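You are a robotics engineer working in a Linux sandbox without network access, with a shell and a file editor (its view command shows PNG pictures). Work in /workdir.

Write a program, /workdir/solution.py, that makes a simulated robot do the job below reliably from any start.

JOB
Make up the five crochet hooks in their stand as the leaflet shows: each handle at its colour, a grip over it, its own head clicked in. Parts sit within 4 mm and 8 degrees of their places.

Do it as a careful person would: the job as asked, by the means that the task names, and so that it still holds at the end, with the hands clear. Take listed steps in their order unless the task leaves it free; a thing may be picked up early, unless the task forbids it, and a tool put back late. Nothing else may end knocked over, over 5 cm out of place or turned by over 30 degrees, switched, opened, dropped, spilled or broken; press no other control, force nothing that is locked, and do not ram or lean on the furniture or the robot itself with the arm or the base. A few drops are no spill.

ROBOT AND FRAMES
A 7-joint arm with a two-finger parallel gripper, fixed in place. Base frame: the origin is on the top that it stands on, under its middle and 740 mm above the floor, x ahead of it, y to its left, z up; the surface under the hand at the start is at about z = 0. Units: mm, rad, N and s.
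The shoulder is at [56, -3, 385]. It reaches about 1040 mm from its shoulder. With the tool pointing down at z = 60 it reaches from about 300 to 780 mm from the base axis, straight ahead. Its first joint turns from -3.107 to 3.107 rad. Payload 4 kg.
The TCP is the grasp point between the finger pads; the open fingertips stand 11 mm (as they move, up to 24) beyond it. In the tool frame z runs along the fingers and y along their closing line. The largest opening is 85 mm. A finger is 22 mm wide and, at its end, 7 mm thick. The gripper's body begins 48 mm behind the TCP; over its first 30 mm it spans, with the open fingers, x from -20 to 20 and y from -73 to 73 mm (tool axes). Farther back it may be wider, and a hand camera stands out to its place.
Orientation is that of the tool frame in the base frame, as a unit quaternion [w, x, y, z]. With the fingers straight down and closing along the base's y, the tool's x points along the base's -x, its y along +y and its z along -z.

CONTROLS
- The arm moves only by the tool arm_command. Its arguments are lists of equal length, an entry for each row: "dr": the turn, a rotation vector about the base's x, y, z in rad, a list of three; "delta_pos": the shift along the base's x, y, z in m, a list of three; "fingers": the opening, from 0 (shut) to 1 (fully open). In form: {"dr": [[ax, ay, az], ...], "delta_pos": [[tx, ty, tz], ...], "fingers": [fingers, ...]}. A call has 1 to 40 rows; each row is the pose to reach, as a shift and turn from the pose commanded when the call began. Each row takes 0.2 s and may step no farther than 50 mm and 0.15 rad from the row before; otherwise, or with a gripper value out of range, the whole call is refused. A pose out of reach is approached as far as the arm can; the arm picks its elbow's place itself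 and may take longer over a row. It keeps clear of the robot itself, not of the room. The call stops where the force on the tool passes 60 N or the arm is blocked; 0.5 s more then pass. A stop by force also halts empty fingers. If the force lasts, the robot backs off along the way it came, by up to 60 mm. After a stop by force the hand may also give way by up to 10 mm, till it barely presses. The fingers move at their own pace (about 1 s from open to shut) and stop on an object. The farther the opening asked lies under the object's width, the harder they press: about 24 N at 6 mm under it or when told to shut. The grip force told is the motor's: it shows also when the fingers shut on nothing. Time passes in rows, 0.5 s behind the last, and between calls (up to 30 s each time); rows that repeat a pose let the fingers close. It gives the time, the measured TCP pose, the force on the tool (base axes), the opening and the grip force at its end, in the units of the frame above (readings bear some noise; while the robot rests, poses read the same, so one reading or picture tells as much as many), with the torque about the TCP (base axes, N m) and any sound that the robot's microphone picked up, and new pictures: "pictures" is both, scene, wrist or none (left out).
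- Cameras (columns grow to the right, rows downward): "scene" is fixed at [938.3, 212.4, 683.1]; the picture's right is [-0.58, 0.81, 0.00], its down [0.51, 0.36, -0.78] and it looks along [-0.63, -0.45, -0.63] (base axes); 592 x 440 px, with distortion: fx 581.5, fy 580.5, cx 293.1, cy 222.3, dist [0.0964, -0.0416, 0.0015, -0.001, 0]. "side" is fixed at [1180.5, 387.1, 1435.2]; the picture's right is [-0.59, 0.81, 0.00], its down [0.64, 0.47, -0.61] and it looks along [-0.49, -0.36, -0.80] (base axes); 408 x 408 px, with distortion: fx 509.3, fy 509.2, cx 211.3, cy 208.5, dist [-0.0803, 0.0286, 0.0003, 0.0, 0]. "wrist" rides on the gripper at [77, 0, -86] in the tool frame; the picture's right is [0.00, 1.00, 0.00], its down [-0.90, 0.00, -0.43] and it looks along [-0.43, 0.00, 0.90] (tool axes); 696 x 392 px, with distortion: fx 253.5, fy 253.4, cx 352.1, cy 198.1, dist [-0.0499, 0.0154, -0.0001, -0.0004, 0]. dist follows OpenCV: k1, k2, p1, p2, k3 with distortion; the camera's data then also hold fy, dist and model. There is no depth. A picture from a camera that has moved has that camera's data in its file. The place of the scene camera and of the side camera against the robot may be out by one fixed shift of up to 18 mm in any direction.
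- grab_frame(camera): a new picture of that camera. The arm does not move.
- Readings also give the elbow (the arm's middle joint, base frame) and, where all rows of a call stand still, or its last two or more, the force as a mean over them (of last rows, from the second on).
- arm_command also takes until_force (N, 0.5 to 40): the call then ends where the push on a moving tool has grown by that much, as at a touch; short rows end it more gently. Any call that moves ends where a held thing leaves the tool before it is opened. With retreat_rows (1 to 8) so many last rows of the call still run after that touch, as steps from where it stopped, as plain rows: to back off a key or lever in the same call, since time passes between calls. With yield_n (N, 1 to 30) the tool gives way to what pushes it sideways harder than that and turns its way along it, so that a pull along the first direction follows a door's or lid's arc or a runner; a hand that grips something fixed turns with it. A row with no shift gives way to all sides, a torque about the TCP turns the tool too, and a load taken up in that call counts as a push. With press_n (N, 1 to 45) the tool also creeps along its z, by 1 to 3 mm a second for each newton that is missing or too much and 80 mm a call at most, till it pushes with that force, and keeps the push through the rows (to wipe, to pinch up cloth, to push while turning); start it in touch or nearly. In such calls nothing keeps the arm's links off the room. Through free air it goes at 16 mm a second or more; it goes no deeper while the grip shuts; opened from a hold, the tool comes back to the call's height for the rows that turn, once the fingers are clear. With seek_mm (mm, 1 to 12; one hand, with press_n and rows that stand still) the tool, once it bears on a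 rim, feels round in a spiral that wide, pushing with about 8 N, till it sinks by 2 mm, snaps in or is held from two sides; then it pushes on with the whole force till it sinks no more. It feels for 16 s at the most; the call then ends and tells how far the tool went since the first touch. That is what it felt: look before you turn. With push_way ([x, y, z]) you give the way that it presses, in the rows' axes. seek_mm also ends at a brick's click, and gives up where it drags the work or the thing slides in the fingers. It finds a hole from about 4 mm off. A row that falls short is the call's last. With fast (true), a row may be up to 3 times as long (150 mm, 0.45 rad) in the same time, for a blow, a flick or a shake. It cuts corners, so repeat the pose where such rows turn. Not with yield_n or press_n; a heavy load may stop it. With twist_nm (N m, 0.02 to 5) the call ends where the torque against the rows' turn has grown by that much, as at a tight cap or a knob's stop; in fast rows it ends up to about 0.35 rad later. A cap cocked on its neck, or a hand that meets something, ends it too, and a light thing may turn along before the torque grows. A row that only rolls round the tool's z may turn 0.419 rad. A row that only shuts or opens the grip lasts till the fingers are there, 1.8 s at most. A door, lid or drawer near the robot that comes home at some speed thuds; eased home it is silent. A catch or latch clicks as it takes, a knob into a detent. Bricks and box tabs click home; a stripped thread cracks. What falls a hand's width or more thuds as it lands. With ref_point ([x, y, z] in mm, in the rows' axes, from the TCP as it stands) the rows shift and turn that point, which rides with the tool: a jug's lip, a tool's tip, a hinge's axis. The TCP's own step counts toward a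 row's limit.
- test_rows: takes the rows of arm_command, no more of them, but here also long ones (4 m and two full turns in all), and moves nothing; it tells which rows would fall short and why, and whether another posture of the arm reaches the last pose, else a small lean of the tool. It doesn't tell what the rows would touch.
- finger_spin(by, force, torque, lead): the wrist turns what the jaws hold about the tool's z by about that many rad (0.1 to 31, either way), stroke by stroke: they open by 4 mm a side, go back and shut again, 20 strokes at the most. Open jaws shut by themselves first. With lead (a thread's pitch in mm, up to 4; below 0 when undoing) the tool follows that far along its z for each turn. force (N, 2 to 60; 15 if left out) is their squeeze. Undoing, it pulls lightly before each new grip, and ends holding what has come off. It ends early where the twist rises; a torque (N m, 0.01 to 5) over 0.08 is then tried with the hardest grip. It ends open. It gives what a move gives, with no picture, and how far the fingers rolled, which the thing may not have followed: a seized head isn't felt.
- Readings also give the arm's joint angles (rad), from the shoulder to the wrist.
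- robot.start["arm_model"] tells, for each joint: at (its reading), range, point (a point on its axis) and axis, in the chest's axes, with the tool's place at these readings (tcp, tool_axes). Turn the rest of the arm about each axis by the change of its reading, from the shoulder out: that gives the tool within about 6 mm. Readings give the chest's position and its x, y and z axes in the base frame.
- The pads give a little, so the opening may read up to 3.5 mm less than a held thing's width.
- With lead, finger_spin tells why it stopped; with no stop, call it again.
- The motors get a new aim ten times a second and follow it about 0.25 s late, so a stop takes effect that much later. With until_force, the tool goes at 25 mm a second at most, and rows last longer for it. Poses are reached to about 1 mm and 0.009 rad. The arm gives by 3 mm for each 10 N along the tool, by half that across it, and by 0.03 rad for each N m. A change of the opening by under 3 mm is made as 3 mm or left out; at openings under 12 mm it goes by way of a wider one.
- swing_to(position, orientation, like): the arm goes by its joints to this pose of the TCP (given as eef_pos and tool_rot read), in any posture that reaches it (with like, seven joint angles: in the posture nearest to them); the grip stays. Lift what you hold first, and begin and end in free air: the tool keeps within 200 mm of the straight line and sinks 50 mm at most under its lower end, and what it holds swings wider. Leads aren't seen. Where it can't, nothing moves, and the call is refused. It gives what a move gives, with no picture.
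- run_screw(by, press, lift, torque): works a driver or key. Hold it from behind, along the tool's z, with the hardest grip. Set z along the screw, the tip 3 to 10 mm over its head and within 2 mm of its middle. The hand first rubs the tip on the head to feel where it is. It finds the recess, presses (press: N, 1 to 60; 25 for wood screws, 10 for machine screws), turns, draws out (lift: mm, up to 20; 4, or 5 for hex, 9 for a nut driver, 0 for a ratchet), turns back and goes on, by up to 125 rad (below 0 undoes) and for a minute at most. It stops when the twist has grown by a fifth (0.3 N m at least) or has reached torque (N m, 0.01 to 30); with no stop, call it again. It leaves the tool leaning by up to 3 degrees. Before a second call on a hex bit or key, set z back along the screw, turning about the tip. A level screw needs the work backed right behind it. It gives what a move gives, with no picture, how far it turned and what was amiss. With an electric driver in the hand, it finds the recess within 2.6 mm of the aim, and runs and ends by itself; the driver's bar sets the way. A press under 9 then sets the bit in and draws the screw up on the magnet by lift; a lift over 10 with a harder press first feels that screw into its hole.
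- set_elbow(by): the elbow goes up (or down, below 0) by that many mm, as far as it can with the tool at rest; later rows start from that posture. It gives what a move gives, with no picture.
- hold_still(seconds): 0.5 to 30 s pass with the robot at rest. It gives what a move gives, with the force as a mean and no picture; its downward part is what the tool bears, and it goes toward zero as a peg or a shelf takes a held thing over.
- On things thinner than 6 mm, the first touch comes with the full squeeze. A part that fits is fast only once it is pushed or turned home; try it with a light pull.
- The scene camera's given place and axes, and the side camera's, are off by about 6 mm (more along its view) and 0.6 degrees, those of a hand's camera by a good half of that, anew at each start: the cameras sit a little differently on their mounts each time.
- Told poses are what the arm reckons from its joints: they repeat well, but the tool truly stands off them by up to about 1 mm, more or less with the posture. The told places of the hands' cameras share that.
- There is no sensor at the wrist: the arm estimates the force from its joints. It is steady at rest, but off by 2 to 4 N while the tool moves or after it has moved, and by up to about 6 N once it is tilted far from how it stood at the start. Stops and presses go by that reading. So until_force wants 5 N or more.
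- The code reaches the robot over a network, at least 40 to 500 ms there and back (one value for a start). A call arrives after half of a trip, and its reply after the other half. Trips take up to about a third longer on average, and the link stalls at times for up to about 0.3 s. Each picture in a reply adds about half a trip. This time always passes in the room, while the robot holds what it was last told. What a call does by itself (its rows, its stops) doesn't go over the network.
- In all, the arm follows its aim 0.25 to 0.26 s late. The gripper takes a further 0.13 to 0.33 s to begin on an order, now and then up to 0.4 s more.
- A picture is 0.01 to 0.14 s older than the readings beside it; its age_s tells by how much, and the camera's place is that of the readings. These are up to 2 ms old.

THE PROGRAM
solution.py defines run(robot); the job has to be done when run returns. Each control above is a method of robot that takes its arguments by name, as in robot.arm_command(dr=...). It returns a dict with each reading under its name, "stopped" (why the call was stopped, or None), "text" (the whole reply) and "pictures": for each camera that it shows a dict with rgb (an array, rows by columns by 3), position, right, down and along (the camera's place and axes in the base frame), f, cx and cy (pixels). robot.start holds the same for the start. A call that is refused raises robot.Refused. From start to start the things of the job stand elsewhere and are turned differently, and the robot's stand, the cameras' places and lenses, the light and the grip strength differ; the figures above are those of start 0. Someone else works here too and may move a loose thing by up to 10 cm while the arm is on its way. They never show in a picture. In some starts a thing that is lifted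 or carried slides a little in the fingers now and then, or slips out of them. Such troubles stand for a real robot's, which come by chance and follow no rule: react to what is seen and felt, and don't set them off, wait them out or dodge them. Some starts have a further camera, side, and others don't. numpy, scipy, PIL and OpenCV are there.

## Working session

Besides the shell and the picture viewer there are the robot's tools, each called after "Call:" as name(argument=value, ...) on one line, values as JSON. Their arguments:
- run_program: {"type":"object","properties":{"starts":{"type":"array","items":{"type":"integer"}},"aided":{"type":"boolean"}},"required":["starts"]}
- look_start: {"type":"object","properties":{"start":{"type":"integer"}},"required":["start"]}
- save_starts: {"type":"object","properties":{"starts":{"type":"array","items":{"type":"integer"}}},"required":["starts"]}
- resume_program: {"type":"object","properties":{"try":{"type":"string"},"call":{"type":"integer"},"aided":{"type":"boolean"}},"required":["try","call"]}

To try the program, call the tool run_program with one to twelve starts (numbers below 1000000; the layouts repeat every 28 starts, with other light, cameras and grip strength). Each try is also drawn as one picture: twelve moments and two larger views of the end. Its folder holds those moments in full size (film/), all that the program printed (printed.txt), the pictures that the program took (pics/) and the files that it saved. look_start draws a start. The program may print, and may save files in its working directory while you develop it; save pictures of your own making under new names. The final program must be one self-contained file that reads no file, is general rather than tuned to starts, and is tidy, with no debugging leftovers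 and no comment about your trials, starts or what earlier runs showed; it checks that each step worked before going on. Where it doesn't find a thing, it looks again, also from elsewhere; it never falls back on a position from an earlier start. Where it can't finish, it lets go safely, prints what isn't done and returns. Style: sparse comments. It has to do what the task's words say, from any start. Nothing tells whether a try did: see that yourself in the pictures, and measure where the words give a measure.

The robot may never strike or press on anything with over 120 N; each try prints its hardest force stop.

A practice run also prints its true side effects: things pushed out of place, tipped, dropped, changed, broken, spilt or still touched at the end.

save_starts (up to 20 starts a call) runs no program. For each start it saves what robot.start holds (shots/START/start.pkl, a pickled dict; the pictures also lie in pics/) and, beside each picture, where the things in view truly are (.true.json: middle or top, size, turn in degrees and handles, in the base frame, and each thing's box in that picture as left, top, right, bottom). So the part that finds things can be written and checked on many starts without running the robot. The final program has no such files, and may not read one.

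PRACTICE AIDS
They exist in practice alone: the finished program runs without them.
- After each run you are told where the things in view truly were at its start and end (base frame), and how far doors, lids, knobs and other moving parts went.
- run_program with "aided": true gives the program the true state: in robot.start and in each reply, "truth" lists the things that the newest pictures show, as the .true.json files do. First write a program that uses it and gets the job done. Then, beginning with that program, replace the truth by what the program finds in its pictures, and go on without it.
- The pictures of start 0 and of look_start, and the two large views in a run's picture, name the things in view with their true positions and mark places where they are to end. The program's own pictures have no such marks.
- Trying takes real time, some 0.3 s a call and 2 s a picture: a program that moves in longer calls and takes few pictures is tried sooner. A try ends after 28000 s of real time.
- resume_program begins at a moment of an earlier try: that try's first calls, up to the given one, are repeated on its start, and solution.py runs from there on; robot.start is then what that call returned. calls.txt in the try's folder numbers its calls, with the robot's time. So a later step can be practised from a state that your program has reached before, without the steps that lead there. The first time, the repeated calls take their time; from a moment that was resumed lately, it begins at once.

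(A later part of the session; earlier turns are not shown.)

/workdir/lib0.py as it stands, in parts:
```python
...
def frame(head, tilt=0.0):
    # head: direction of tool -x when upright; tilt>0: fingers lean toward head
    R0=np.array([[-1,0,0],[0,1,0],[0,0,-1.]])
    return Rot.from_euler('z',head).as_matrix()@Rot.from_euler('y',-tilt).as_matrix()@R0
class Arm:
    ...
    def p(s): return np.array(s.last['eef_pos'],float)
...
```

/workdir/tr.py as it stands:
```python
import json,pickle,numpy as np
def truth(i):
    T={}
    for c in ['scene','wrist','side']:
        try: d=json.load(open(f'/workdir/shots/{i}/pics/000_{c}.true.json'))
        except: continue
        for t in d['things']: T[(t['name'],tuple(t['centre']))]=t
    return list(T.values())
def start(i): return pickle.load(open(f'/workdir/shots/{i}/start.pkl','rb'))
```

```bash
cd /workdir/runs/004_start0; ls . pics; cut -c1-700 printed.txt | grep -v "^\[{'name" ; cat calls.txt | cut -c1-200 | head -8
```

```text
.:
calls.txt
film
film.png
pics
printed.txt
solution.py

pics:
000_scene.json
000_scene.png
000_side.json
000_side.png
000_wrist.json
000_wrist.png
001_wrist.json
001_wrist.png
002_scene.json
002_scene.png
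002_wrist.json
002_wrist.png
003_scene.json
003_scene.png
003_wrist.json
003_wrist.png
005_wrist.json
005_wrist.png
006_wrist.json
006_wrist.png
007_wrist.json
007_wrist.png
008_wrist.json
008_wrist.png
010_scene.json
010_scene.png
010_wrist.json
010_wrist.png
011_wrist.json
011_wrist.png
016_wrist.json
016_wrist.png
017_scene.json
017_scene.png
017_wrist.json
017_wrist.png
go [ 400 -200  330] -> [400.1, -200.0, 330.4] rot err [ 0.004 -0.004  0.   ] None [0.8, -0.3, -1.0] 85.1 [-0.546, 0.284, -0.019, 1.78, 0.01, 1.079, -2.62] 1.6
t: 1.6
eef_pos: [400.1, -200.0, 330.4]
tool_rot: [-0.002, 0.0, 1.0, -0.002]
force: [0.8, -0.3, -1.0]
ft_torque: [-0.05, 0.15, 0.04]
finger_gap: 85.1
gripper_force: 0.0
joint angles: [-0.546, 0.284, -0.019, 1.78, 0.01, 1.079, -2.62]
elbow: [158.0, -65.9, 789.1]
joints allow a turn about the tool's z of: [0.524, -6.283]
chest position: [-0.0, -0.0, 384.7]
chest axes: [[1.0, 0.0, 0.0], [0.0, 1.0, 0.0], [0.0, 0.0, 1.0]]
{'stopped': None, 'text': "t: 1.6\neef_pos: [400.1, -200.0, 330.4]\ntool_rot: [-0.002, 0.0, 1.0, -0.002]\nforce: [0.8, -0.3, -1.0]\nft_torque: [-0.05, 0.15, 0.04]\nfinger_gap: 85.1\ngripper_force: 0.0\njoint angles: [-0.546, 0.284, -0.019, 1.78, 0.01, 1.079, -2.62]\nelbow: [158.0, -65.9, 789.1]\njoints allow a turn about the tool's z of: [0.524, -6.283]\nchest position: [-0.0, -0.0, 384.7]\nchest axes: [[1.0, 0.0, 0.0], [0.0, 1.0, 0.0], [0.0, 0.0, 1.0]]", 't': 1.6, 'eef_pos': [400.1, -200.0, 330.4], 'tool_rot': [-0.002, 0.0, 1.0, -0.002], 'force': [0.8, -0.3, -1.0], 'ft_torque': [-0.05, 0.15, 0.04], 'finger_gap': 85.1, 'gripper_force': 0.0, 'joint angles': [-0.546, 0.284, -0.019, 1.78, 0.01,
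go [ 350 -150  300] -> [350.4, -149.8, 299.4] rot err [0.009 0.008 0.005] None [0.1, 0.3, 0.8] 85.1 [0.04, 0.81, 1.433, 1.869, -0.817, 1.759, -3.058] 4.9
go [ 330 -150  250] -> [344.8, -150.1, 291.1] rot err [-0.445  0.625 -1.477] None [0.6, 1.8, 0.8] 85.1 [0.094, 1.152, 1.864, 1.941, -0.939, 2.053, -3.063] 6.3
go [ 400 -200  330] -> [400.3, -200.4, 330.3] rot err [-0.001 -0.004 -0.003] None [0.7, 1.0, -1.3] 85.1 [0.307, 1.127, 2.004, 1.803, -1.014, 1.847, -3.035] 8.0
go [ 531. -174.  160.] -> [470.2, -184.0, 236.0] rot err [ 0.    -0.006  0.042] None [-0.3, 1.2, 0.5] 85.1 [0.271, 1.508, 2.079, 1.775, -1.384, 2.049, -3.065] 9.4
go [ 531. -174.  125.] -> [473.2, -182.5, 227.7] rot err [ 0.    -0.003  0.033] None [0.2, 0.4, 0.0] 85.1 [0.278, 1.518, 2.063, 1.78, -1.4, 2.039, -3.067] 10.3
go [ 531. -174.   78.] -> [475.8, -182.9, 218.3] rot err [-0.006  0.005  0.026] None [0.2, 1.7, 1.7] 85.1 [0.271, 1.545, 2.061, 1.787, -1.433, 2.049, -3.061] 11.3
grip 0.0 t: 13.5 | eef_pos: [475.8, -182.7, 218.2] | tool_rot: [0.0, 0.672, 0.74, 0.004] | force: [0.6, 1.7, 1.7] | mean force: [0.48, 1.84, 1.64] | ft_torque: [-0.28, 0.08, -0.1] | finger_gap: 0.0 | gripper_force: 19.3 | joint angles: [0.272, 1.545, 2.061, 1.787, -1.433, 2.047, -3.061] | elbow: [468.9, 99.1, 390.0] | joints allow a turn about the tool's z of: [0.0, -6.283] | chest position: [-0.0, -0.0, 384.7] | chest axes: [[1.0, 0.0, 0.0], [0.0, 1.0, 0.0], [0.0, 0.0, 1.0]]
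go [ 531. -174.  160.] -> [477.4, -181.4, 216.1] rot err [-0.006  0.005  0.017] None [0.7, 1.3, 1.0] 0.0 [0.276, 1.546, 2.058, 1.787, -1.438, 2.046, -3.06] 14.5
go [ 531. -174.   79.] -> [479.4, -179.0, 210.4] rot err [-0.006  0.005  0.006] None [-0.3, 1.3, 0.7] 0.0 [0.283, 1.555, 2.049, 1.791, -1.449, 2.037, -3.06] 15.6
grip 0.5 t: 17.3 | eef_pos: [479.3, -179.1, 210.4] | tool_rot: [0.0, 0.666, 0.746, 0.004] | force: [-0.3, 1.3, 0.6] | mean force: [-0.31, 1.21, 0.58] | ft_torque: [-0.15, -0.14, 0.01] | finger_gap: 42.0 | gripper_force: 0.1 | joint angles: [0.283, 1.557, 2.049, 1.791, -1.449, 2.037, -3.06] | elbow: [468.0, 102.9, 384.9] | joints allow a turn about the tool's z of: [0.0, -6.283] | chest position: [-0.0, -0.0, 384.7] | chest axes: [[1.0, 0.0, 0.0], [0.0, 1.0, 0.0], [0.0, 0.0, 1.0]]
go [ 531. -174.  200.] -> [480.3, -178.5, 210.2] rot err [-0.001 -0.004  0.001] None [0.2, 1.6, 0.7] 42.0 [0.283, 1.567, 2.061, 1.782, -1.452, 2.051, -3.06] 18.2
go [ 296. -162.  200.] -> [295.8, -161.8, 199.2] rot err [-0.003  0.01  -0.   ] None [0.6, 1.5, 0.0] 42.0 [0.286, 1.34, 1.993, 2.347, -1.115, 1.703, -2.887] 19.9
go [ 296. -162.  100.] -> [296.2, -162.4, 100.1] rot err [ 0.    -0.007 -0.   ] None [1.4, 1.8, 0.7] 42.0 [0.271, 1.569, 1.749, 2.412, -1.429, 1.684, -2.876] 21.1
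go [ 296. -162.   50.] -> [297.4, -162.4, 54.1] rot err [ 0.008  0.016 -0.   ] None [-0.7, 1.9, 9.8] 42.5 [0.271, 1.679, 1.625, 2.435, -1.618, 1.691, -2.869] 22.3
go [ 296. -162.  200.] -> [294.5, -161.9, 196.2] rot err [-0.009 -0.009 -0.003] None [1.3, 0.8, -1.9] 42.0 [0.286, 1.353, 1.983, 2.337, -1.114, 1.703, -2.897] 24.0
{'stopped': None, 'text': 'would fall short: row 2, 3 (row 2: joint 4, 6 at its end (1 is at the shoulder); short by 70.0 mm and 0.332 rad; no clear posture reaches the last pose from here; it does with the tool turned by [0.209, 0.157, 0.0] rad about the base axes)', 'would fall short': 'row 2, 3 (row 2: joint 4, 6 at its end (1 is at the shoulder); short by 70.0 mm and 0.332 rad; no clear posture reaches the last pose from here; it does with the tool turned by [0.209, 0.157, 0.0] rad about the base axes)', 'truth': [{'name': 'hook stand', 'centre': [387.0, -309.0, 17.0], 'size': [270.0, 72.0, 34.0], 'yaw': -177.0, 'tilt': 0, 'foot_top_z': [0.0, 34.0]}, {'name': 'green hook handle', 'centre
{'stopped': None, 'text': 'every row is in reach', 'every row is in reach': '', 'truth': [{'name': 'hook stand', 'centre': [387.0, -309.0, 17.0], 'size': [270.0, 72.0, 34.0], 'yaw': -177.0, 'tilt': 0, 'foot_top_z': [0.0, 34.0]}, {'name': 'green hook handle', 'centre': [531.0, -174.0, 49.0], 'size': [16.0, 16.0, 86.0], 'yaw': -173.0, 'tilt': 0, 'foot_top_z': [6.0, 92.0]}, {'name': 'rubber grip', 'centre': [699.0, -252.0, 20.0], 'size': [21.0, 20.0, 39.0], 'yaw': -168.0, 'tilt': 0, 'foot_top_z': [0.0, 39.0]}, {'name': 'red hook handle', 'centre': [432.0, -186.0, 49.0], 'size': [16.0, 16.0, 86.0], 'yaw': -173.0, 'tilt': 0, 'foot_top_z': [6.0, 92.0]}, {'name': 'rubber grip', 'centre': [566.0, -2
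{'stopped': None, 'text': "would fall short: row 3 (row 3: the arm would meet the robot's body; short by 34.0 mm and 0.105 rad; no clear posture reaches the last pose from here; it does with the tool turned by [0.0, 0.436, 0.297] rad about the base axes)", 'would fall short': "row 3 (row 3: the arm would meet the robot's body; short by 34.0 mm and 0.105 rad; no clear posture reaches the last pose from here; it does with the tool turned by [0.0, 0.436, 0.297] rad about the base axes)", 'truth': [{'name': 'hook stand', 'centre': [387.0, -309.0, 17.0], 'size': [270.0, 72.0, 34.0], 'yaw': -177.0, 'tilt': 0, 'foot_top_z': [0.0, 34.0]}, {'name': 'green hook handle', 'centre': [531.0, -174.0, 49.0]
{'stopped': None, 'text': 'would fall short: row 4, 5, 6, 7 (row 4: joint 7 at its end (1 is at the shoulder); short by 58.0 mm and 0.122 rad; no clear posture reaches the last pose from here)', 'would fall short': 'row 4, 5, 6, 7 (row 4: joint 7 at its end (1 is at the shoulder); short by 58.0 mm and 0.122 rad; no clear posture reaches the last pose from here)', 'truth': [{'name': 'hook stand', 'centre': [387.0, -309.0, 17.0], 'size': [270.0, 72.0, 34.0], 'yaw': -177.0, 'tilt': 0, 'foot_top_z': [0.0, 34.0]}, {'name': 'green hook handle', 'centre': [531.0, -174.0, 49.0], 'size': [16.0, 16.0, 86.0], 'yaw': -173.0, 'tilt': 0, 'foot_top_z': [6.0, 92.0]}, {'name': 'rubber grip', 'centre': [699.0
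1 1.6 s arm_command
2 4.9 s arm_command
3 6.3 s arm_command
4 8.0 s arm_command
5 9.4 s arm_command
6 10.3 s arm_command
7 11.3 s arm_command
8 13.5 s arm_command
```

```bash
cd /workdir; cat > mont.py <<'E'
import sys
from PIL import Image, ImageDraw
def mont(files,out,cols=3,scale=1.0,crop=None):
    ims=[]
    for f in files:
        im=Image.open(f).convert('RGB')
        if crop: im=im.crop(crop)
        if scale!=1: im=im.resize((int(im.width*scale),int(im.height*scale)),Image.LANCZOS)
        ImageDraw.Draw(im).text((3,3),'/'.join(f.split('/')[-1:]),fill=(255,0,0),font_size=14); ims.append(im)
    w=max(i.width for i in ims);h=max(i.height for i in ims)
    M=Image.new('RGB',(w*cols,h*((len(ims)+cols-1)//cols)))
    for k,im in enumerate(ims): M.paste(im,((k%cols)*w,(k//cols)*h))
    M.save(out)
if __name__=='__main__':
    a=sys.argv
    crop=tuple(map(int,a[4].split(','))) if a[4]!='-' else None
    mont(a[5:],a[1],int(a[2]),float(a[3]),crop)
E
cd runs/004_start0/pics; python3 /workdir/mont.py /workdir/v/a.png 3 0.9 - 001_wrist.png 002_wrist.png 003_wrist.png 008_wrist.png 016_wrist.png 017_wrist.png 002_scene.png 010_scene.png 017_scene.png
```

```text
(no output)
```

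View /workdir/v/a.png

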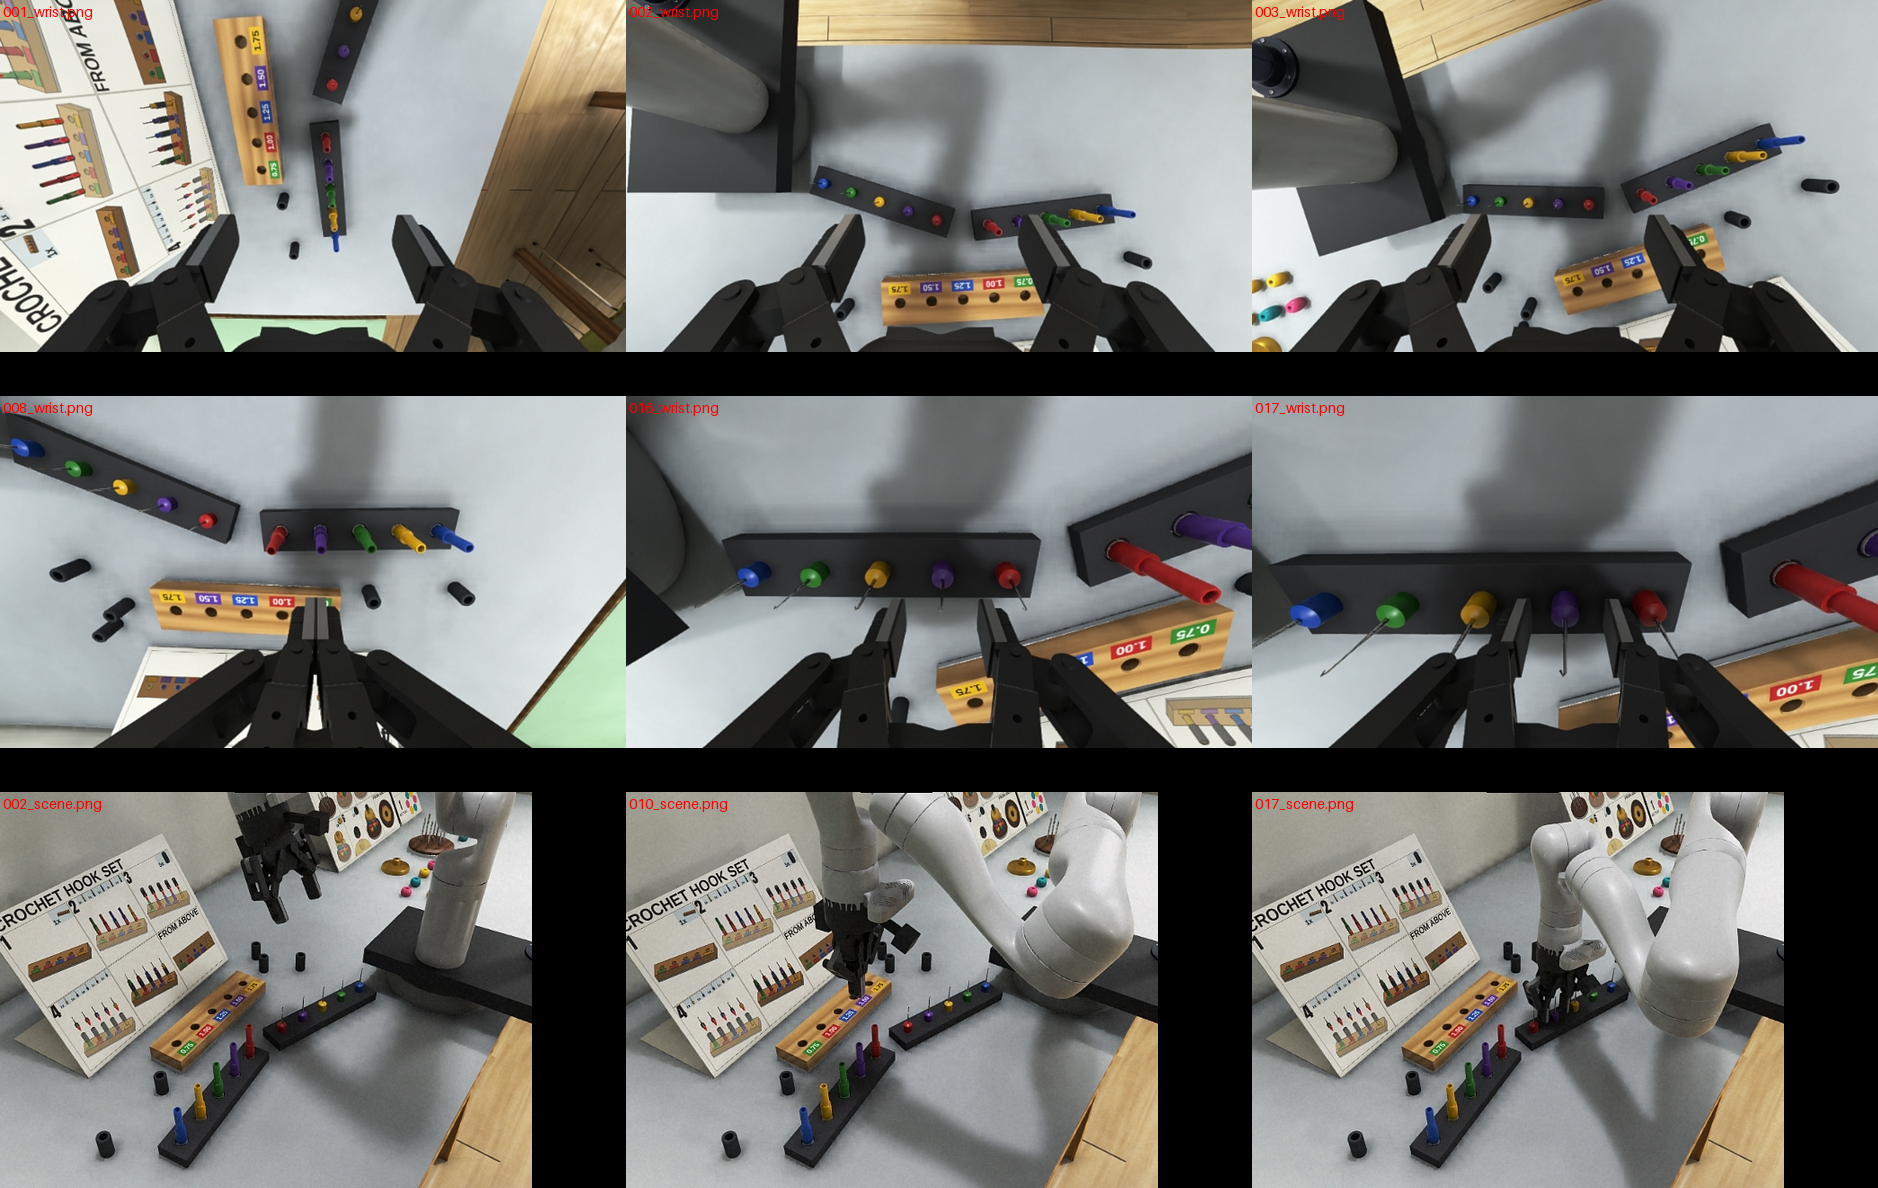

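```bash
cd /workdir; cat > cam.py <<'E'
import json,numpy as np,cv2
from PIL import Image, ImageDraw
def load(p):
    d=json.load(open(p[:-4]+'.json')); d['rgb']=np.array(Image.open(p).convert('RGB'))
    for k in ('position','right','down','along','dist'): d[k]=np.array(d[k],float)
    return d
def KR(c): return np.array([[c['f'],0,c['cx']],[0,c.get('fy',c['f']),c['cy']],[0,0,1]]),np.array([c['right'],c['down'],c['along']])
def proj(c,P):
    K,R=KR(c); X=(np.atleast_2d(P)-c['position'])@R.T
    return cv2.projectPoints(X.astype(float),np.zeros(3),np.zeros(3),K,c['dist'])[0][:,0]
def ray(c,uv):
    K,R=KR(c); n=cv2.undistortPoints(np.array(uv,float).reshape(-1,1,2),K,c['dist'])[:,0]
    d=np.c_[n,np.ones(len(n))]@R; return d/np.linalg.norm(d,axis=1,keepdims=True)
def onz(c,uv,z):
    d=ray(c,uv); return c['position']+d*((z-c['position'][2])/d[:,2:3])
def tri(obs):
    A=np.zeros((3,3));b=np.zeros(3)
    for c,uv in obs:
        d=ray(c,uv)[0]; M=np.eye(3)-np.outer(d,d); A+=M; b+=M@c['position']
    X=np.linalg.solve(A,b); return X,[ (proj(c,X)[0]-uv).round(1) for c,uv in obs]
def zoom(p,box,s,out,grid=10,gamma=1.0):
    im=Image.open(p).convert('RGB').crop(box)
    if gamma!=1: im=Image.fromarray((255*(np.array(im)/255.)**gamma).astype(np.uint8))
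    im=im.resize((im.width*s,im.height*s),Image.BICUBIC); D=ImageDraw.Draw(im)
    if grid:
        for x in range(-(-box[0]//grid)*grid,box[2],grid): D.line([((x-box[0]+.5)*s,0),((x-box[0]+.5)*s,8)],fill='red'); D.text(((x-box[0]+.5)*s,8),str(x),fill='red')
        for y in range(-(-box[1]//grid)*grid,box[3],grid): D.line([(0,(y-box[1]+.5)*s),(8,(y-box[1]+.5)*s)],fill='red'); D.text((8,(y-box[1]+.5)*s),str(y),fill='red')
    if out: im.save(out)
    return im
E
python3 - <<'E'
from cam import *
a=zoom('runs/004_start0/pics/002_wrist.png',(0,0,260,290),3,None,20,0.6)
b=zoom('runs/004_start0/pics/003_wrist.png',(0,0,260,290),3,None,20,0.6)
M=Image.new('RGB',(1560,870));M.paste(a,(0,0));M.paste(b,(780,0));M.save('v/a.png')
E
```

```text
(no output)
```

View /workdir/v/a.png

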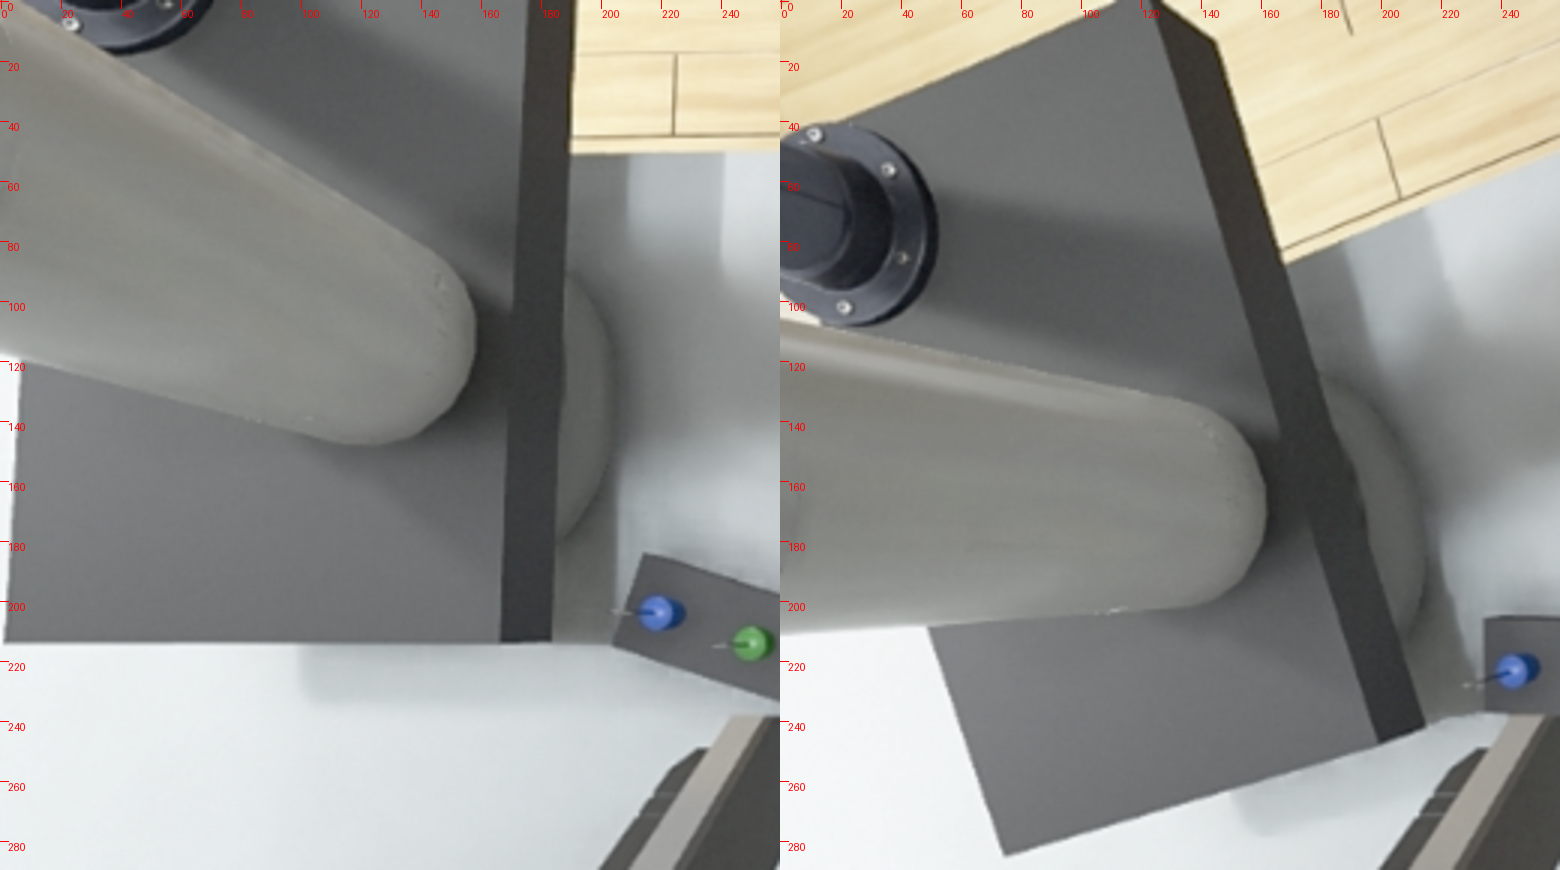

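```bash
cd /workdir; python3 - <<'E'
from cam import *
np.set_printoptions(suppress=True,precision=1)
a=load('runs/004_start0/pics/002_wrist.png');b=load('runs/004_start0/pics/003_wrist.png');s=load('shots/0/pics/000_scene.png');w=load('shots/0/pics/000_wrist.png')
t=lambda x,y:((x-1)/3,(y-1)/3)
print(tri([(a,(166.5,213.3)),(b,(199,247.3)),(s,t(1218,520))]))
print(tri([(a,(183.5,213.3)),(b,(214.7,241.7)),(s,t(1213,565))]))
print(tri([(a,(1,213.3)),(b,(74.5,284.6)),(s,t(1363,380))]))
for z in (95,100,105): print(z,onz(a,[(166.5,213.3),(1,213.3)],z),onz(b,[(199,247.3),(74.5,284.6),(124,-2),(25,73),(52,75),(161,165)],z))
print('leaf',tri([(s,t(762,557)),(w,t(914,219))]),tri([(s,t(297,951)),(w,t(997,857))]))
print(onz(w,[t(914,219),t(997,857)],0),onz(s,[t(762,557),t(297,951),t(48,826)],0))
# top right corner: lies in vertical plane through the bottom right, normal along the bottom edge
A,B=onz(s,[t(762,557),t(297,951)],0); e=(B-A)/np.linalg.norm(B-A); d=ray(s,[t(541,139)])[0]
X=s['position']+d*((A-s['position'])@e)/(d@e); print(X,X-A,np.linalg.norm(B-A))
E
```

```text
(array([ 120.4, -126.1,  101. ]), [array([-0.2, -0.7]), array([-0.6,  0.3]), array([-0.7,  0.3])])
(array([ 119.8, -126. ,   67.8]), [array([-0.5, -1. ]), array([-0.6,  0.3]), array([-1. ,  0.4])])
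(array([ -94. , -126.3,   96.6]), [array([ 1.2, -0.5]), array([-0.2,  0.7]), array([ 0.2, -0.2])])
95 [[ 116.3 -127.1   95. ]
 [ -97.7 -127.    95. ]] [[ 116.4 -126.2   95. ]
 [ -95.8 -125.5   95. ]
 [ 119.5  220.2   95. ]
 [ -60.2  181.4   95. ]
 [ -21.   164.8   95. ]
 [  99.2   -6.    95. ]]
100 [[ 120.  -127.   100. ]
 [ -90.7 -126.9  100. ]] [[ 120.6 -126.1  100. ]
 [ -88.2 -125.3  100. ]
 [ 123.5  214.7  100. ]
 [ -53.2  176.5  100. ]
 [ -14.6  160.2  100. ]
 [ 103.6   -7.8  100. ]]
105 [[ 123.7 -127.   105. ]
 [ -83.6 -126.9  105. ]] [[ 124.7 -125.9  105. ]
 [ -80.6 -125.2  105. ]
 [ 127.6  209.2  105. ]
 [ -46.1  171.6  105. ]
 [  -8.2  155.6  105. ]
 [ 108.    -9.6  105. ]]
leaf (array([ 197.7, -417.5,    0.7]), [array([-1.5, -0.2]), array([ 1.7, -1.3])]) (array([ 613.1, -389. ,    5.2]), [array([-2.1, -0.9]), array([ 1.3, -1. ])])
[[ 199.4 -420.2    0. ]
 [ 621.2 -392.3    0. ]] [[ 195.6 -415.2    0. ]
 [ 610.  -389.5    0. ]
 [ 626.  -573.1    0. ]]
[ 205.  -566.   257.3] [   9.3 -150.8  257.3] 415.18037062959655
```

```bash
cd /workdir
cat > kin.py <<'E'
import numpy as np
from scipy.spatial.transform import Rotation as Rot
class Kin:
    def __init__(s,st):
        m=st['arm_model']; o=np.array(st['chest position'])
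        s.q0=np.array(m['at']); s.pt=np.array(m['point'])+o; s.ax=np.array(m['axis']); s.ax/=np.linalg.norm(s.ax,axis=1,keepdims=True)
        s.tcp=np.array(m['tcp'])+o; s.R0=np.array(m['tool_axes']).T; s.lim=np.array(m['range'])
    def fk(s,q):
        R=np.eye(3);t=np.zeros(3);P=[];A=[]
        for i in range(7):
            P.append(R@s.pt[i]+t);A.append(R@s.ax[i])
            Ri=Rot.from_rotvec(s.ax[i]*(q[i]-s.q0[i])).as_matrix()
            t=t+R@(s.pt[i]-Ri@s.pt[i]);R=R@Ri
        return R@s.tcp+t,R@s.R0,np.array(P),np.array(A)
    def ik(s,q,p,R,n=20,w=np.ones(7)):
        q=np.array(q,float)
        for _ in range(n):
            a,B,P,A=s.fk(q); e=np.r_[(p-a)/1000,Rot.from_matrix(R@B.T).as_rotvec()]
            J=np.r_[np.cross(A,a-P).T/1000,A.T]*w
            q+=w*(J.T@np.linalg.solve(J@J.T+1e-6*np.eye(6),e))
        return q
E
python3 - <<'E'
from kin import *; from tr import *; from lib0 import *
np.set_printoptions(suppress=True,precision=3)
for i in (0,6,10):
    k=Kin(start(i)); p,R,P,A=k.fk(np.zeros(7)); print(p,R,P,A,sep='\n')
k=Kin(start(0))
q=k.q0.copy(); p0=k.tcp
for t in np.linspace(0,1,10): q=k.ik(q,p0+(np.array([400,-200,330])-p0)*t,frame(0))
print(q)
E
```

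```text
[  60.059    1.319 1429.294]
[[-1. -0. -0.]
 [ 0. -1.  0.]
 [-0.  0.  1.]]
[[  60.       0.     256.4  ]
 [  59.994   -5.382  384.7  ]
 [  60.012  -11.773  595.121]
 [  60.004   -5.399  805.452]
 [  59.965    1.018 1013.845]
 [  59.917    1.197 1119.794]
 [  59.973    1.331 1287.294]]
[[ 0.  0.  1.]
 [ 0.  1.  0.]
 [-0. -0. -1.]
 [ 0.  1.  0.]
 [ 0. -0. -1.]
 [ 0.  1.  0.]
 [ 0. -0. -1.]]
[  59.971    1.611 1429.372]
[[-1.  0. -0.]
 [-0. -1.  0.]
 [-0.  0.  1.]]
[[  60.       0.2    256.4  ]
 [  59.999   -5.115  384.7  ]
 [  60.018  -11.515  595.09 ]
 [  59.958   -5.209  805.495]
 [  59.882    1.184 1013.946]
 [  59.952    1.399 1119.872]
 [  59.989    1.607 1287.272]]
[[ 0.  0.  1.]
 [-0.  1.  0.]
 [ 0.  0. -1.]
 [-0.  1. -0.]
 [ 0. -0. -1.]
 [-0.  1. -0.]
 [ 0. -0. -1.]]
[  60.104    1.403 1429.453]
[[-1.  0. -0.]
 [-0. -1.  0.]
 [-0.  0.  1.]]
[[  60.1      0.     256.5  ]
 [  60.116   -5.36   384.8  ]
 [  60.095  -11.758  595.256]
 [  60.084   -5.37   805.625]
 [  60.054    0.989 1014.088]
 [  60.1      1.205 1119.952]
 [  60.059    1.358 1287.453]]
[[ 0.  0.  1.]
 [-0.  1.  0.]
 [ 0.  0. -1.]
 [-0.  1.  0.]
 [-0.  0. -1.]
 [ 0.  1.  0.]
 [ 0. -0. -1.]]
[-0.576  0.285 -0.053  1.78   0.017  1.076 -2.624]
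```

```bash
cd /workdir; python3 - <<'E'
from cam import *
np.set_printoptions(suppress=True,precision=1)
w=load('shots/0/pics/000_wrist.png')
t=lambda x,y:((x-1)/3,(y-1)/3)
print(onz(w,[t(1125,398),t(1126,495),t(1127,583),t(1128,663),t(1129,735)],34))
print(onz(w,[t(1052,336),t(1196,332),t(1072,776),t(1185,773),t(1155,365),t(1192,432)],34))
E
cat > lib0.py <<'E'
import numpy as np, cv2, pickle, time
from scipy.spatial.transform import Rotation as Rot
def qmat(q): return Rot.from_quat([q[1],q[2],q[3],q[0]]).as_matrix()
def matq(R):
    q=Rot.from_matrix(R).as_quat(); return [q[3],q[0],q[1],q[2]]
def frame(head, tilt=0.0):
    R0=np.array([[-1,0,0],[0,1,0],[0,0,-1.]])
    return Rot.from_euler('z',head).as_matrix()@Rot.from_euler('y',-tilt).as_matrix()@R0
def az(p): return np.arctan2(p[1],p[0]-60)
class Arm:
    def __init__(s,robot):
        s.r=robot; s.last=robot.start; s.f=1.0; s.h=0.0; s.t=0.0
    @property
    def p(s): return np.array(s.last['eef_pos'],float)
    @property
    def R(s): return qmat(s.last['tool_rot'])
    def show(s,tag):
        L=s.last
        print(tag,'->',L['eef_pos'],'rerr',Rot.from_matrix(frame(s.h,s.t)@s.R.T).as_rotvec().round(3),L['stopped'],'F',L['force'],'gap',L['finger_gap'],L['gripper_force'],'q',L['joint angles'],L['t'],{k:v for k,v in L.items() if k not in ('stopped','text','t','eef_pos','tool_rot','force','ft_torque','finger_gap','gripper_force','joint angles','elbow','chest position','chest axes','truth','pictures',"joints allow a turn about the tool's z of")})
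    def go(s,p,h=None,t=None,step=45,pictures='none',hold=0,**k):
        h=s.h if h is None else h; t=s.t if t is None else t
        p=np.array(p,float); p0=s.p
        h0=az(p0)+(s.h-az(p0))%(2*np.pi); h1=az(p)+(h-az(p))%(2*np.pi)
        n=int(max(1,np.ceil(np.linalg.norm(p-p0)/step),np.ceil((abs(h1-h0)+abs(t-s.t))/0.13)))
        dr=[];dp=[]
        for i in list(range(1,n+1))+[n]*hold:
            u=i/n; dr.append(Rot.from_matrix(frame(h0+(h1-h0)*u,s.t+(t-s.t)*u)@s.R.T).as_rotvec().tolist()); dp.append(((p-p0)*u/1000).tolist())
        s.last=s.r.arm_command(dr=dr,delta_pos=dp,fingers=[s.f]*len(dr),pictures=pictures,**k)
        s.h,s.t=h,t; s.show(f'go {p.round(1)} {k}')
        return s.last
    def grip(s,f,n=1,pictures='none'):
        s.f=f
        s.last=s.r.arm_command(dr=[[0,0,0]]*n,delta_pos=[[0,0,0]]*n,fingers=[f]*n,pictures=pictures)
        s.show(f'grip {f}')
        return s.last
    def still(s,n=3,pictures='none',**k):
        s.last=s.r.arm_command(dr=[[0,0,0]]*n,delta_pos=[[0,0,0]]*n,fingers=[s.f]*n,pictures=pictures,**k)
        s.show(f'still {k}')
    def tr(s,*names):
        for t in s.last.get('truth',[]):
            if any(n in t['name'] for n in names): print('   ',t['name'],t['centre'],t['yaw'],t['tilt'],t['foot_top_z'])
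E
cat lib0.py > solution.py; cat >> solution.py <<'E'
def run(robot):
    a=Arm(robot); D=np.radians
    a.go([400,-300,300],D(90),0,pictures='wrist')
    a.go([400,-300,200],D(-90+180),D(-25),pictures='wrist')
    a.go([300,-330,160],D(-90+180),D(-50),pictures='wrist')
    a.go([400,-250,220],D(183),0)
    a.f=0.45
    h=[531,-174]; hd=D(187)
    a.go(h+[160],hd,pictures='wrist')
    a.go(h+[125],pictures='wrist')
    a.go(h+[80],pictures='wrist')
    a.grip(0.0,1,pictures='wrist')
    a.go(h+[160],pictures='both'); a.tr('green hook handle')
    o=[387+96*np.cos(D(3)),-309+96*np.sin(D(3))]
    a.go(o+[160],D(183),pictures='wrist')
    a.go(o+[115],pictures='wrist')
    a.go(o+[115],pictures='wrist')
    a.go(o+[70],step=10,until_force=8,pictures='both'); a.tr('green hook handle')
    a.grip(0.45,pictures='wrist'); a.tr('green hook handle')
    a.go(o+[130],pictures='wrist'); a.tr('green hook handle')
    a.go(o+[180])
    g=[699,-252]
    a.go(g+[180],D(160))
    a.go(g+[70],pictures='wrist')
    a.go(g+[27],pictures='wrist')
    a.grip(0.0,1,pictures='wrist')
    a.go(g+[180],pictures='both')
    a.go(o+[180],D(183))
    a.go(o+[135],pictures='wrist')
    a.go(o+[135],pictures='wrist')
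    a.go(o+[60],step=10,until_force=8,pictures='both'); a.tr('green hook handle','grip')
E
```

```text
[[ 281.8 -314.6   34. ]
 [ 332.6 -312.1   34. ]
 [ 383.8 -309.5   34. ]
 [ 435.4 -306.8   34. ]
 [ 486.8 -304.    34. ]]
[[ 252.  -351.1   34. ]
 [ 249.8 -281.3   34. ]
 [ 518.6 -338.8   34. ]
 [ 516.3 -267.1   34. ]
 [ 265.6 -300.4   34. ]
 [ 298.8 -279.6   34. ]]
```

Call:
run_program(starts=[0], aided=true)

```text
start 0: the program ran to its end; ended at 49 s after 25 calls; force stops 0; side effects: hk grip1 is still touched; picture: runs/005_start0/film.png
truly, at the start (base frame, mm): hook stand middle [387.0, -309.0, 17.0], turned -177.0 degrees; green hook handle middle [531.0, -174.0, 49.0], turned -173.0 degrees; rubber grip middle [699.0, -252.0, 20.0], turned -168.0 degrees; red hook handle middle [432.0, -186.0, 49.0], turned -173.0 degrees; rubber grip middle [566.0, -269.0, 20.0], turned 18.0 degrees; blue hook handle middle [630.0, -163.0, 49.0], turned -173.0 degrees; rubber grip middle [185.0, -332.0, 20.0], turned 68.0 degrees; purple hook handle middle [481.0, -180.0, 49.0], turned -173.0 degrees; rubber grip middle [133.0, -269.0, 20.0], turned 156.0 degrees; yellow hook handle middle [581.0, -169.0, 49.0], turned -173.0 degrees; rubber grip middle [155.0, -375.0, 20.0], turned 159.0 degrees; green hook head middle [201.0, -131.0, 44.0], turned 162.0 degrees; red hook head middle [344.0, -177.0, 44.0], turned 162.0 degrees; blue hook head middle [153.0, -116.0, 44.0], turned 162.0 degrees; purple hook head middle [296.0, -162.0, 44.0], turned 162.0 degrees; yellow hook head middle [249.0, -146.0, 44.0], turned 162.0 degrees
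truly, at the end (base frame, mm): hook stand middle [387.0, -309.0, 17.0], turned -177.0 degrees; green hook handle middle [482.0, -305.0, 77.0], turned -177.0 degrees; rubber grip middle [485.0, -305.0, 143.0], turned -141.0 degrees; red hook handle middle [431.0, -186.0, 49.0], turned -173.0 degrees; rubber grip middle [566.0, -269.0, 20.0], turned 18.0 degrees; blue hook handle middle [630.0, -163.0, 49.0], turned -173.0 degrees; rubber grip middle [185.0, -332.0, 20.0], turned 68.0 degrees; purple hook handle middle [481.0, -180.0, 49.0], turned -173.0 degrees; rubber grip middle [133.0, -269.0, 20.0], turned 156.0 degrees; yellow hook handle middle [580.0, -169.0, 49.0], turned -173.0 degrees; rubber grip middle [155.0, -375.0, 20.0], turned 159.0 degrees; green hook head middle [201.0, -131.0, 44.0], turned 162.0 degrees; red hook head middle [344.0, -177.0, 44.0], turned 162.0 degrees; blue hook head middle [153.0, -116.0, 44.0], turned 162.0 degrees; purple hook head middle [296.0, -162.0, 44.0], turned 162.0 degrees; yellow hook head middle [249.0, -146.0, 44.0], turned 162.0 degrees
]
go [ 482.9 -304.   180. ] {} -> [483.0, -303.4, 180.4] rerr [ 0.004  0.002 -0.002] None F [-0.2, 0.0, 0.2] gap 38.7 0.1 q [-1.243, 1.358, -1.573, 1.527, -1.78, -1.581, 2.911] 33.5 {}
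go [ 699. -252.  180.] {} -> [698.8, -252.5, 178.9] rerr [-0.004  0.001  0.005] None F [-0.2, 0.9, -0.2] gap 38.7 0.0 q [-0.641, 1.405, -1.464, 0.651, -1.759, -1.637, 2.78] 35.6 {}
go [ 699. -252.   70.] {} -> [698.6, -252.3, 70.7] rerr [0.002 0.002 0.001] None F [0.0, 1.3, -0.8] gap 38.7 0.0 q [-0.661, 1.545, -1.405, 0.717, -1.712, -1.48, 2.747] 37.0 {}
go [ 699. -252.   27.] {} -> [699.5, -252.1, 27.9] rerr [0.    0.002 0.001] None F [0.1, 1.6, -0.9] gap 38.7 0.0 q [-0.654, 1.604, -1.382, 0.698, -1.695, -1.422, 2.754] 38.8 {}
grip 0.0 -> [699.5, -252.1, 27.8] rerr [0.    0.002 0.001] None F [-0.4, 1.8, 1.2] gap 16.5 23.3 q [-0.653, 1.604, -1.382, 0.696, -1.695, -1.422, 2.756] 41.1 {'mean force': [0.2, 1.58, -0.46]}
go [ 699. -252.  180.] {} -> [699.2, -251.2, 179.6] rerr [-0.002 -0.002  0.001] None F [0.6, 1.4, -0.5] gap 16.5 23.2 q [-0.635, 1.401, -1.459, 0.644, -1.765, -1.641, 2.787] 42.6 {}
go [ 482.9 -304.   180. ] {} -> [483.5, -303.5, 179.7] rerr [-0.004  0.004 -0.004] None F [0.1, 1.4, -1.2] gap 16.5 23.4 q [-1.243, 1.363, -1.576, 1.522, -1.78, -1.583, 2.918] 45.3 {}
go [ 482.9 -304.   135. ] {} -> [484.8, -304.3, 143.7] rerr [ 0.004  0.002 -0.004] None F [0.1, 2.6, 14.1] gap 16.1 23.8 q [-1.239, 1.407, -1.522, 1.541, -1.733, -1.527, 2.904] 46.2 {}
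go [ 482.9 -304.   135. ] {} -> [486.1, -304.1, 143.0] rerr [0.002 0.006 0.002] None F [1.4, 4.0, 28.7] gap 16.1 24.2 q [-1.239, 1.415, -1.534, 1.538, -1.724, -1.536, 2.897] 47.1 {}
go [ 482.9 -304.    60. ] {'until_force': 8} -> [485.8, -304.6, 140.2] rerr [0.002 0.004 0.004] stopped in row 1: the force on the tool changed by as much as was asked; the commanded pose now lies on the row's line, as far along as the tool got F [-0.2, 1.1, -0.8] gap 16.1 23.8 q [-1.239, 1.414, -1.524, 1.541, -1.726, -1.525, 2.897] 48.4 {'stopped in row 1': "the force on the tool changed by as much as was asked; the commanded pose now lies on the row's line, as far along as the tool got"}
    green hook handle [482.0, -305.0, 77.0] -177.0 0 [34.0, 120.0]
    rubber grip [485.0, -305.0, 143.0] -141.0 2 [123.0, 163.0]
    rubber grip [566.0, -269.0, 20.0] 18.0 0 [0.0, 39.0]
    rubber grip [185.0, -332.0, 20.0] 68.0 0 [0.0, 39.0]
    rubber grip [133.0, -269.0, 20.0] 156.0 0 [0.0, 39.0]
    rubber grip [155.0, -375.0, 20.0] 159.0 0 [0.0, 39.0]
```

```bash
cd /workdir/runs/005_start0; head -22 printed.txt | cut -c1-330; cd pics; python3 /workdir/mont.py /workdir/v/a.png 2 1.4 - 001_wrist.png 002_wrist.png 003_wrist.png 005_wrist.png
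```

```text
go [ 400. -300.  300.] {} -> [400.3, -300.1, 299.4] rerr [-0.003  0.    -0.   ] None F [-0.5, 0.4, 0.3] gap 85.1 0.0 q [-0.935, 0.468, -0.307, 1.635, 0.155, 1.063, -0.986] 3.2 {}
go [ 400. -300.  200.] {} -> [399.4, -299.7, 200.7] rerr [ 0.004 -0.     0.006] None F [-0.4, 0.9, -0.9] gap 85.1 0.0 q [-0.302, 0.534, 0.218, 2.059, 0.698, 0.443, -1.716] 5.0 {}
go [ 300. -330.  160.] {} -> [300.6, -331.1, 160.6] rerr [-0.004 -0.001 -0.006] None F [1.8, 1.8, -1.6] gap 85.1 0.1 q [0.429, 1.325, 1.272, 2.508, 0.686, -0.531, -2.087] 7.1 {}
go [ 400. -250.  220.] {} -> [399.6, -248.6, 219.0] rerr [-0.002  0.006 -0.004] None F [-0.2, 1.0, -1.6] gap 85.1 0.1 q [-1.386, 1.286, -1.7, 1.848, -1.878, -1.609, 2.71] 17.7 {}
go [ 531. -174.  160.] {} -> [531.1, -174.2, 160.0] rerr [-0.002 -0.004  0.006] None F [0.1, 1.8, -0.6] gap 38.1 0.1 q [-0.998, 1.379, -1.55, 1.602, -1.765, -1.548, 2.66] 19.7 {}
go [ 531. -174.  125.] {} -> [530.6, -173.9, 125.4] rerr [ 0.008  0.    -0.006] None F [0.2, 1.1, 0.4] gap 38.1 0.2 q [-0.998, 1.429, -1.51, 1.63, -1.702, -1.506, 2.646] 20.6 {}
go [ 531. -174.   80.] {} -> [531.1, -174.5, 79.4] rerr [-0.006 -0.     0.004] None F [-0.3, 0.2, -0.7] gap 38.1 0.1 q [-1.0, 1.504, -1.457, 1.632, -1.635, -1.45, 2.637] 21.8 {}
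grip 0.0 -> [531.3, -174.4, 79.8] rerr [-0.006  0.002  0.004] None F [-0.3, 0.0, -0.4] gap 10.8 23.7 q [-1.0, 1.503, -1.457, 1.634, -1.635, -1.45, 2.635] 23.4 {'mean force': [-0.19, 0.05, -0.54]}
go [ 531. -174.  160.] {} -> [531.1, -174.4, 160.4] rerr [ 0.    -0.004  0.004] None F [1.0, 1.7, -1.4] gap 10.8 24.1 q [-0.998, 1.379, -1.552, 1.602, -1.765, -1.55, 2.662] 24.5 {}
    green hook handle [531.0, -175.0, 130.0] -174.0 0 [87.0, 173.0]
go [ 482.9 -304.   160. ] {} -> [482.6, -303.6, 159.6] rerr [ 0.006  0.    -0.006] None F [-0.2, 1.1, -1.0] gap 10.8 23.3 q [-1.243, 1.396, -1.562, 1.541, -1.74, -1.567, 2.902] 26.2 {}
go [ 482.9 -304.   115. ] {} -> [483.6, -304.1, 114.8] rerr [-0.006  0.002  0.002] None F [-0.1, 0.7, -0.5] gap 10.8 24.0 q [-1.244, 1.466, -1.515, 1.553, -1.681, -1.513, 2.889] 27.1 {}
go [ 482.9 -304.   115. ] {} -> [482.3, -303.6, 115.1] rerr [ 0.006  0.    -0.002] None F [0.2, 0.8, -0.5] gap 10.8 23.5 q [-1.244, 1.463, -1.51, 1.564, -1.676, -1.513, 2.883] 28.1 {}
go [ 482.9 -304.    70. ] {'until_force': 8} -> [482.9, -303.7, 107.9] rerr [ 0.004  0.002 -0.002] stopped in row 2: the force on the tool changed by as much as was asked; the commanded pose now lies on the row's line, as far along as the tool got F [-0.2, 0.9, 0.9] gap 10.8 23.3 q [-1.244, 1.47, -1.497, 1.562, -1.67, -1.497, 2.
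    green hook handle [482.0, -304.0, 77.0] -177.0 0 [34.0, 120.0]
grip 0.45 -> [482.9, -303.8, 107.9] rerr [-0.006 -0.004 -0.002] None F [-0.1, 0.6, 0.2] gap 38.7 0.2 q [-1.243, 1.471, -1.497, 1.552, -1.677, -1.503, 2.894] 31.3 {'mean force': [-0.11, 0.74, 0.37]}
    green hook handle [482.0, -305.0, 77.0] -177.0 0 [34.0, 120.0]
go [ 482.9 -304.   130. ] {} -> [482.5, -304.6, 129.8] rerr [ 0.004  0.002 -0.002] None F [-0.4, 1.1, -1.4] gap 38.7 0.0 q [-1.244, 1.431, -1.515, 1.557, -1.707, -1.517, 2.894] 32.3 {}
    green hook handle [482.0, -305.0, 77.0] -177.0 0 [34.0, 120.0]
go [ 482.9 -304.   180. ] {} -> [483.0, -303.4, 180.4] rerr [ 0.004  0.002 -0.002] None F [-0.2, 0.0, 0.2] gap 38.7 0.1 q [-1.243, 1.358, -1.573, 1.527, -1.78, -1.581, 2.911] 33.5 {}
go [ 699. -252.  180.] {} -> [698.8, -252.5, 178.9] rerr [-0.004  0.001  0.005] None F [-0.2, 0.9, -0.2] gap 38.7 0.0 q [-0.641, 1.405, -1.464, 0.651, -1.759, -1.637, 2.78] 35.6 {}
go [ 699. -252.   70.] {} -> [698.6, -252.3, 70.7] rerr [0.002 0.002 0.001] None F [0.0, 1.3, -0.8] gap 38.7 0.0 q [-0.661, 1.545, -1.405, 0.717, -1.712, -1.48, 2.747] 37.0 {}Traceback (most recent call last):
  File "/workdir/mont.py", line 17, in <module>
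    mont(a[5:],a[1],int(a[2]),float(a[3]),crop)
    ~~~~^^^^^^^^^^^^^^^^^^^^^^^^^^^^^^^^^^^^^^^
  File "/workdir/mont.py", line 6, in mont
    im=Image.open(f).convert('RGB')
       ~~~~~~~~~~^^^
    fp = builtins.open(filename, "rb")
FileNotFoundError: [Errno 2] No such file or directory: '005_wrist.png'
```

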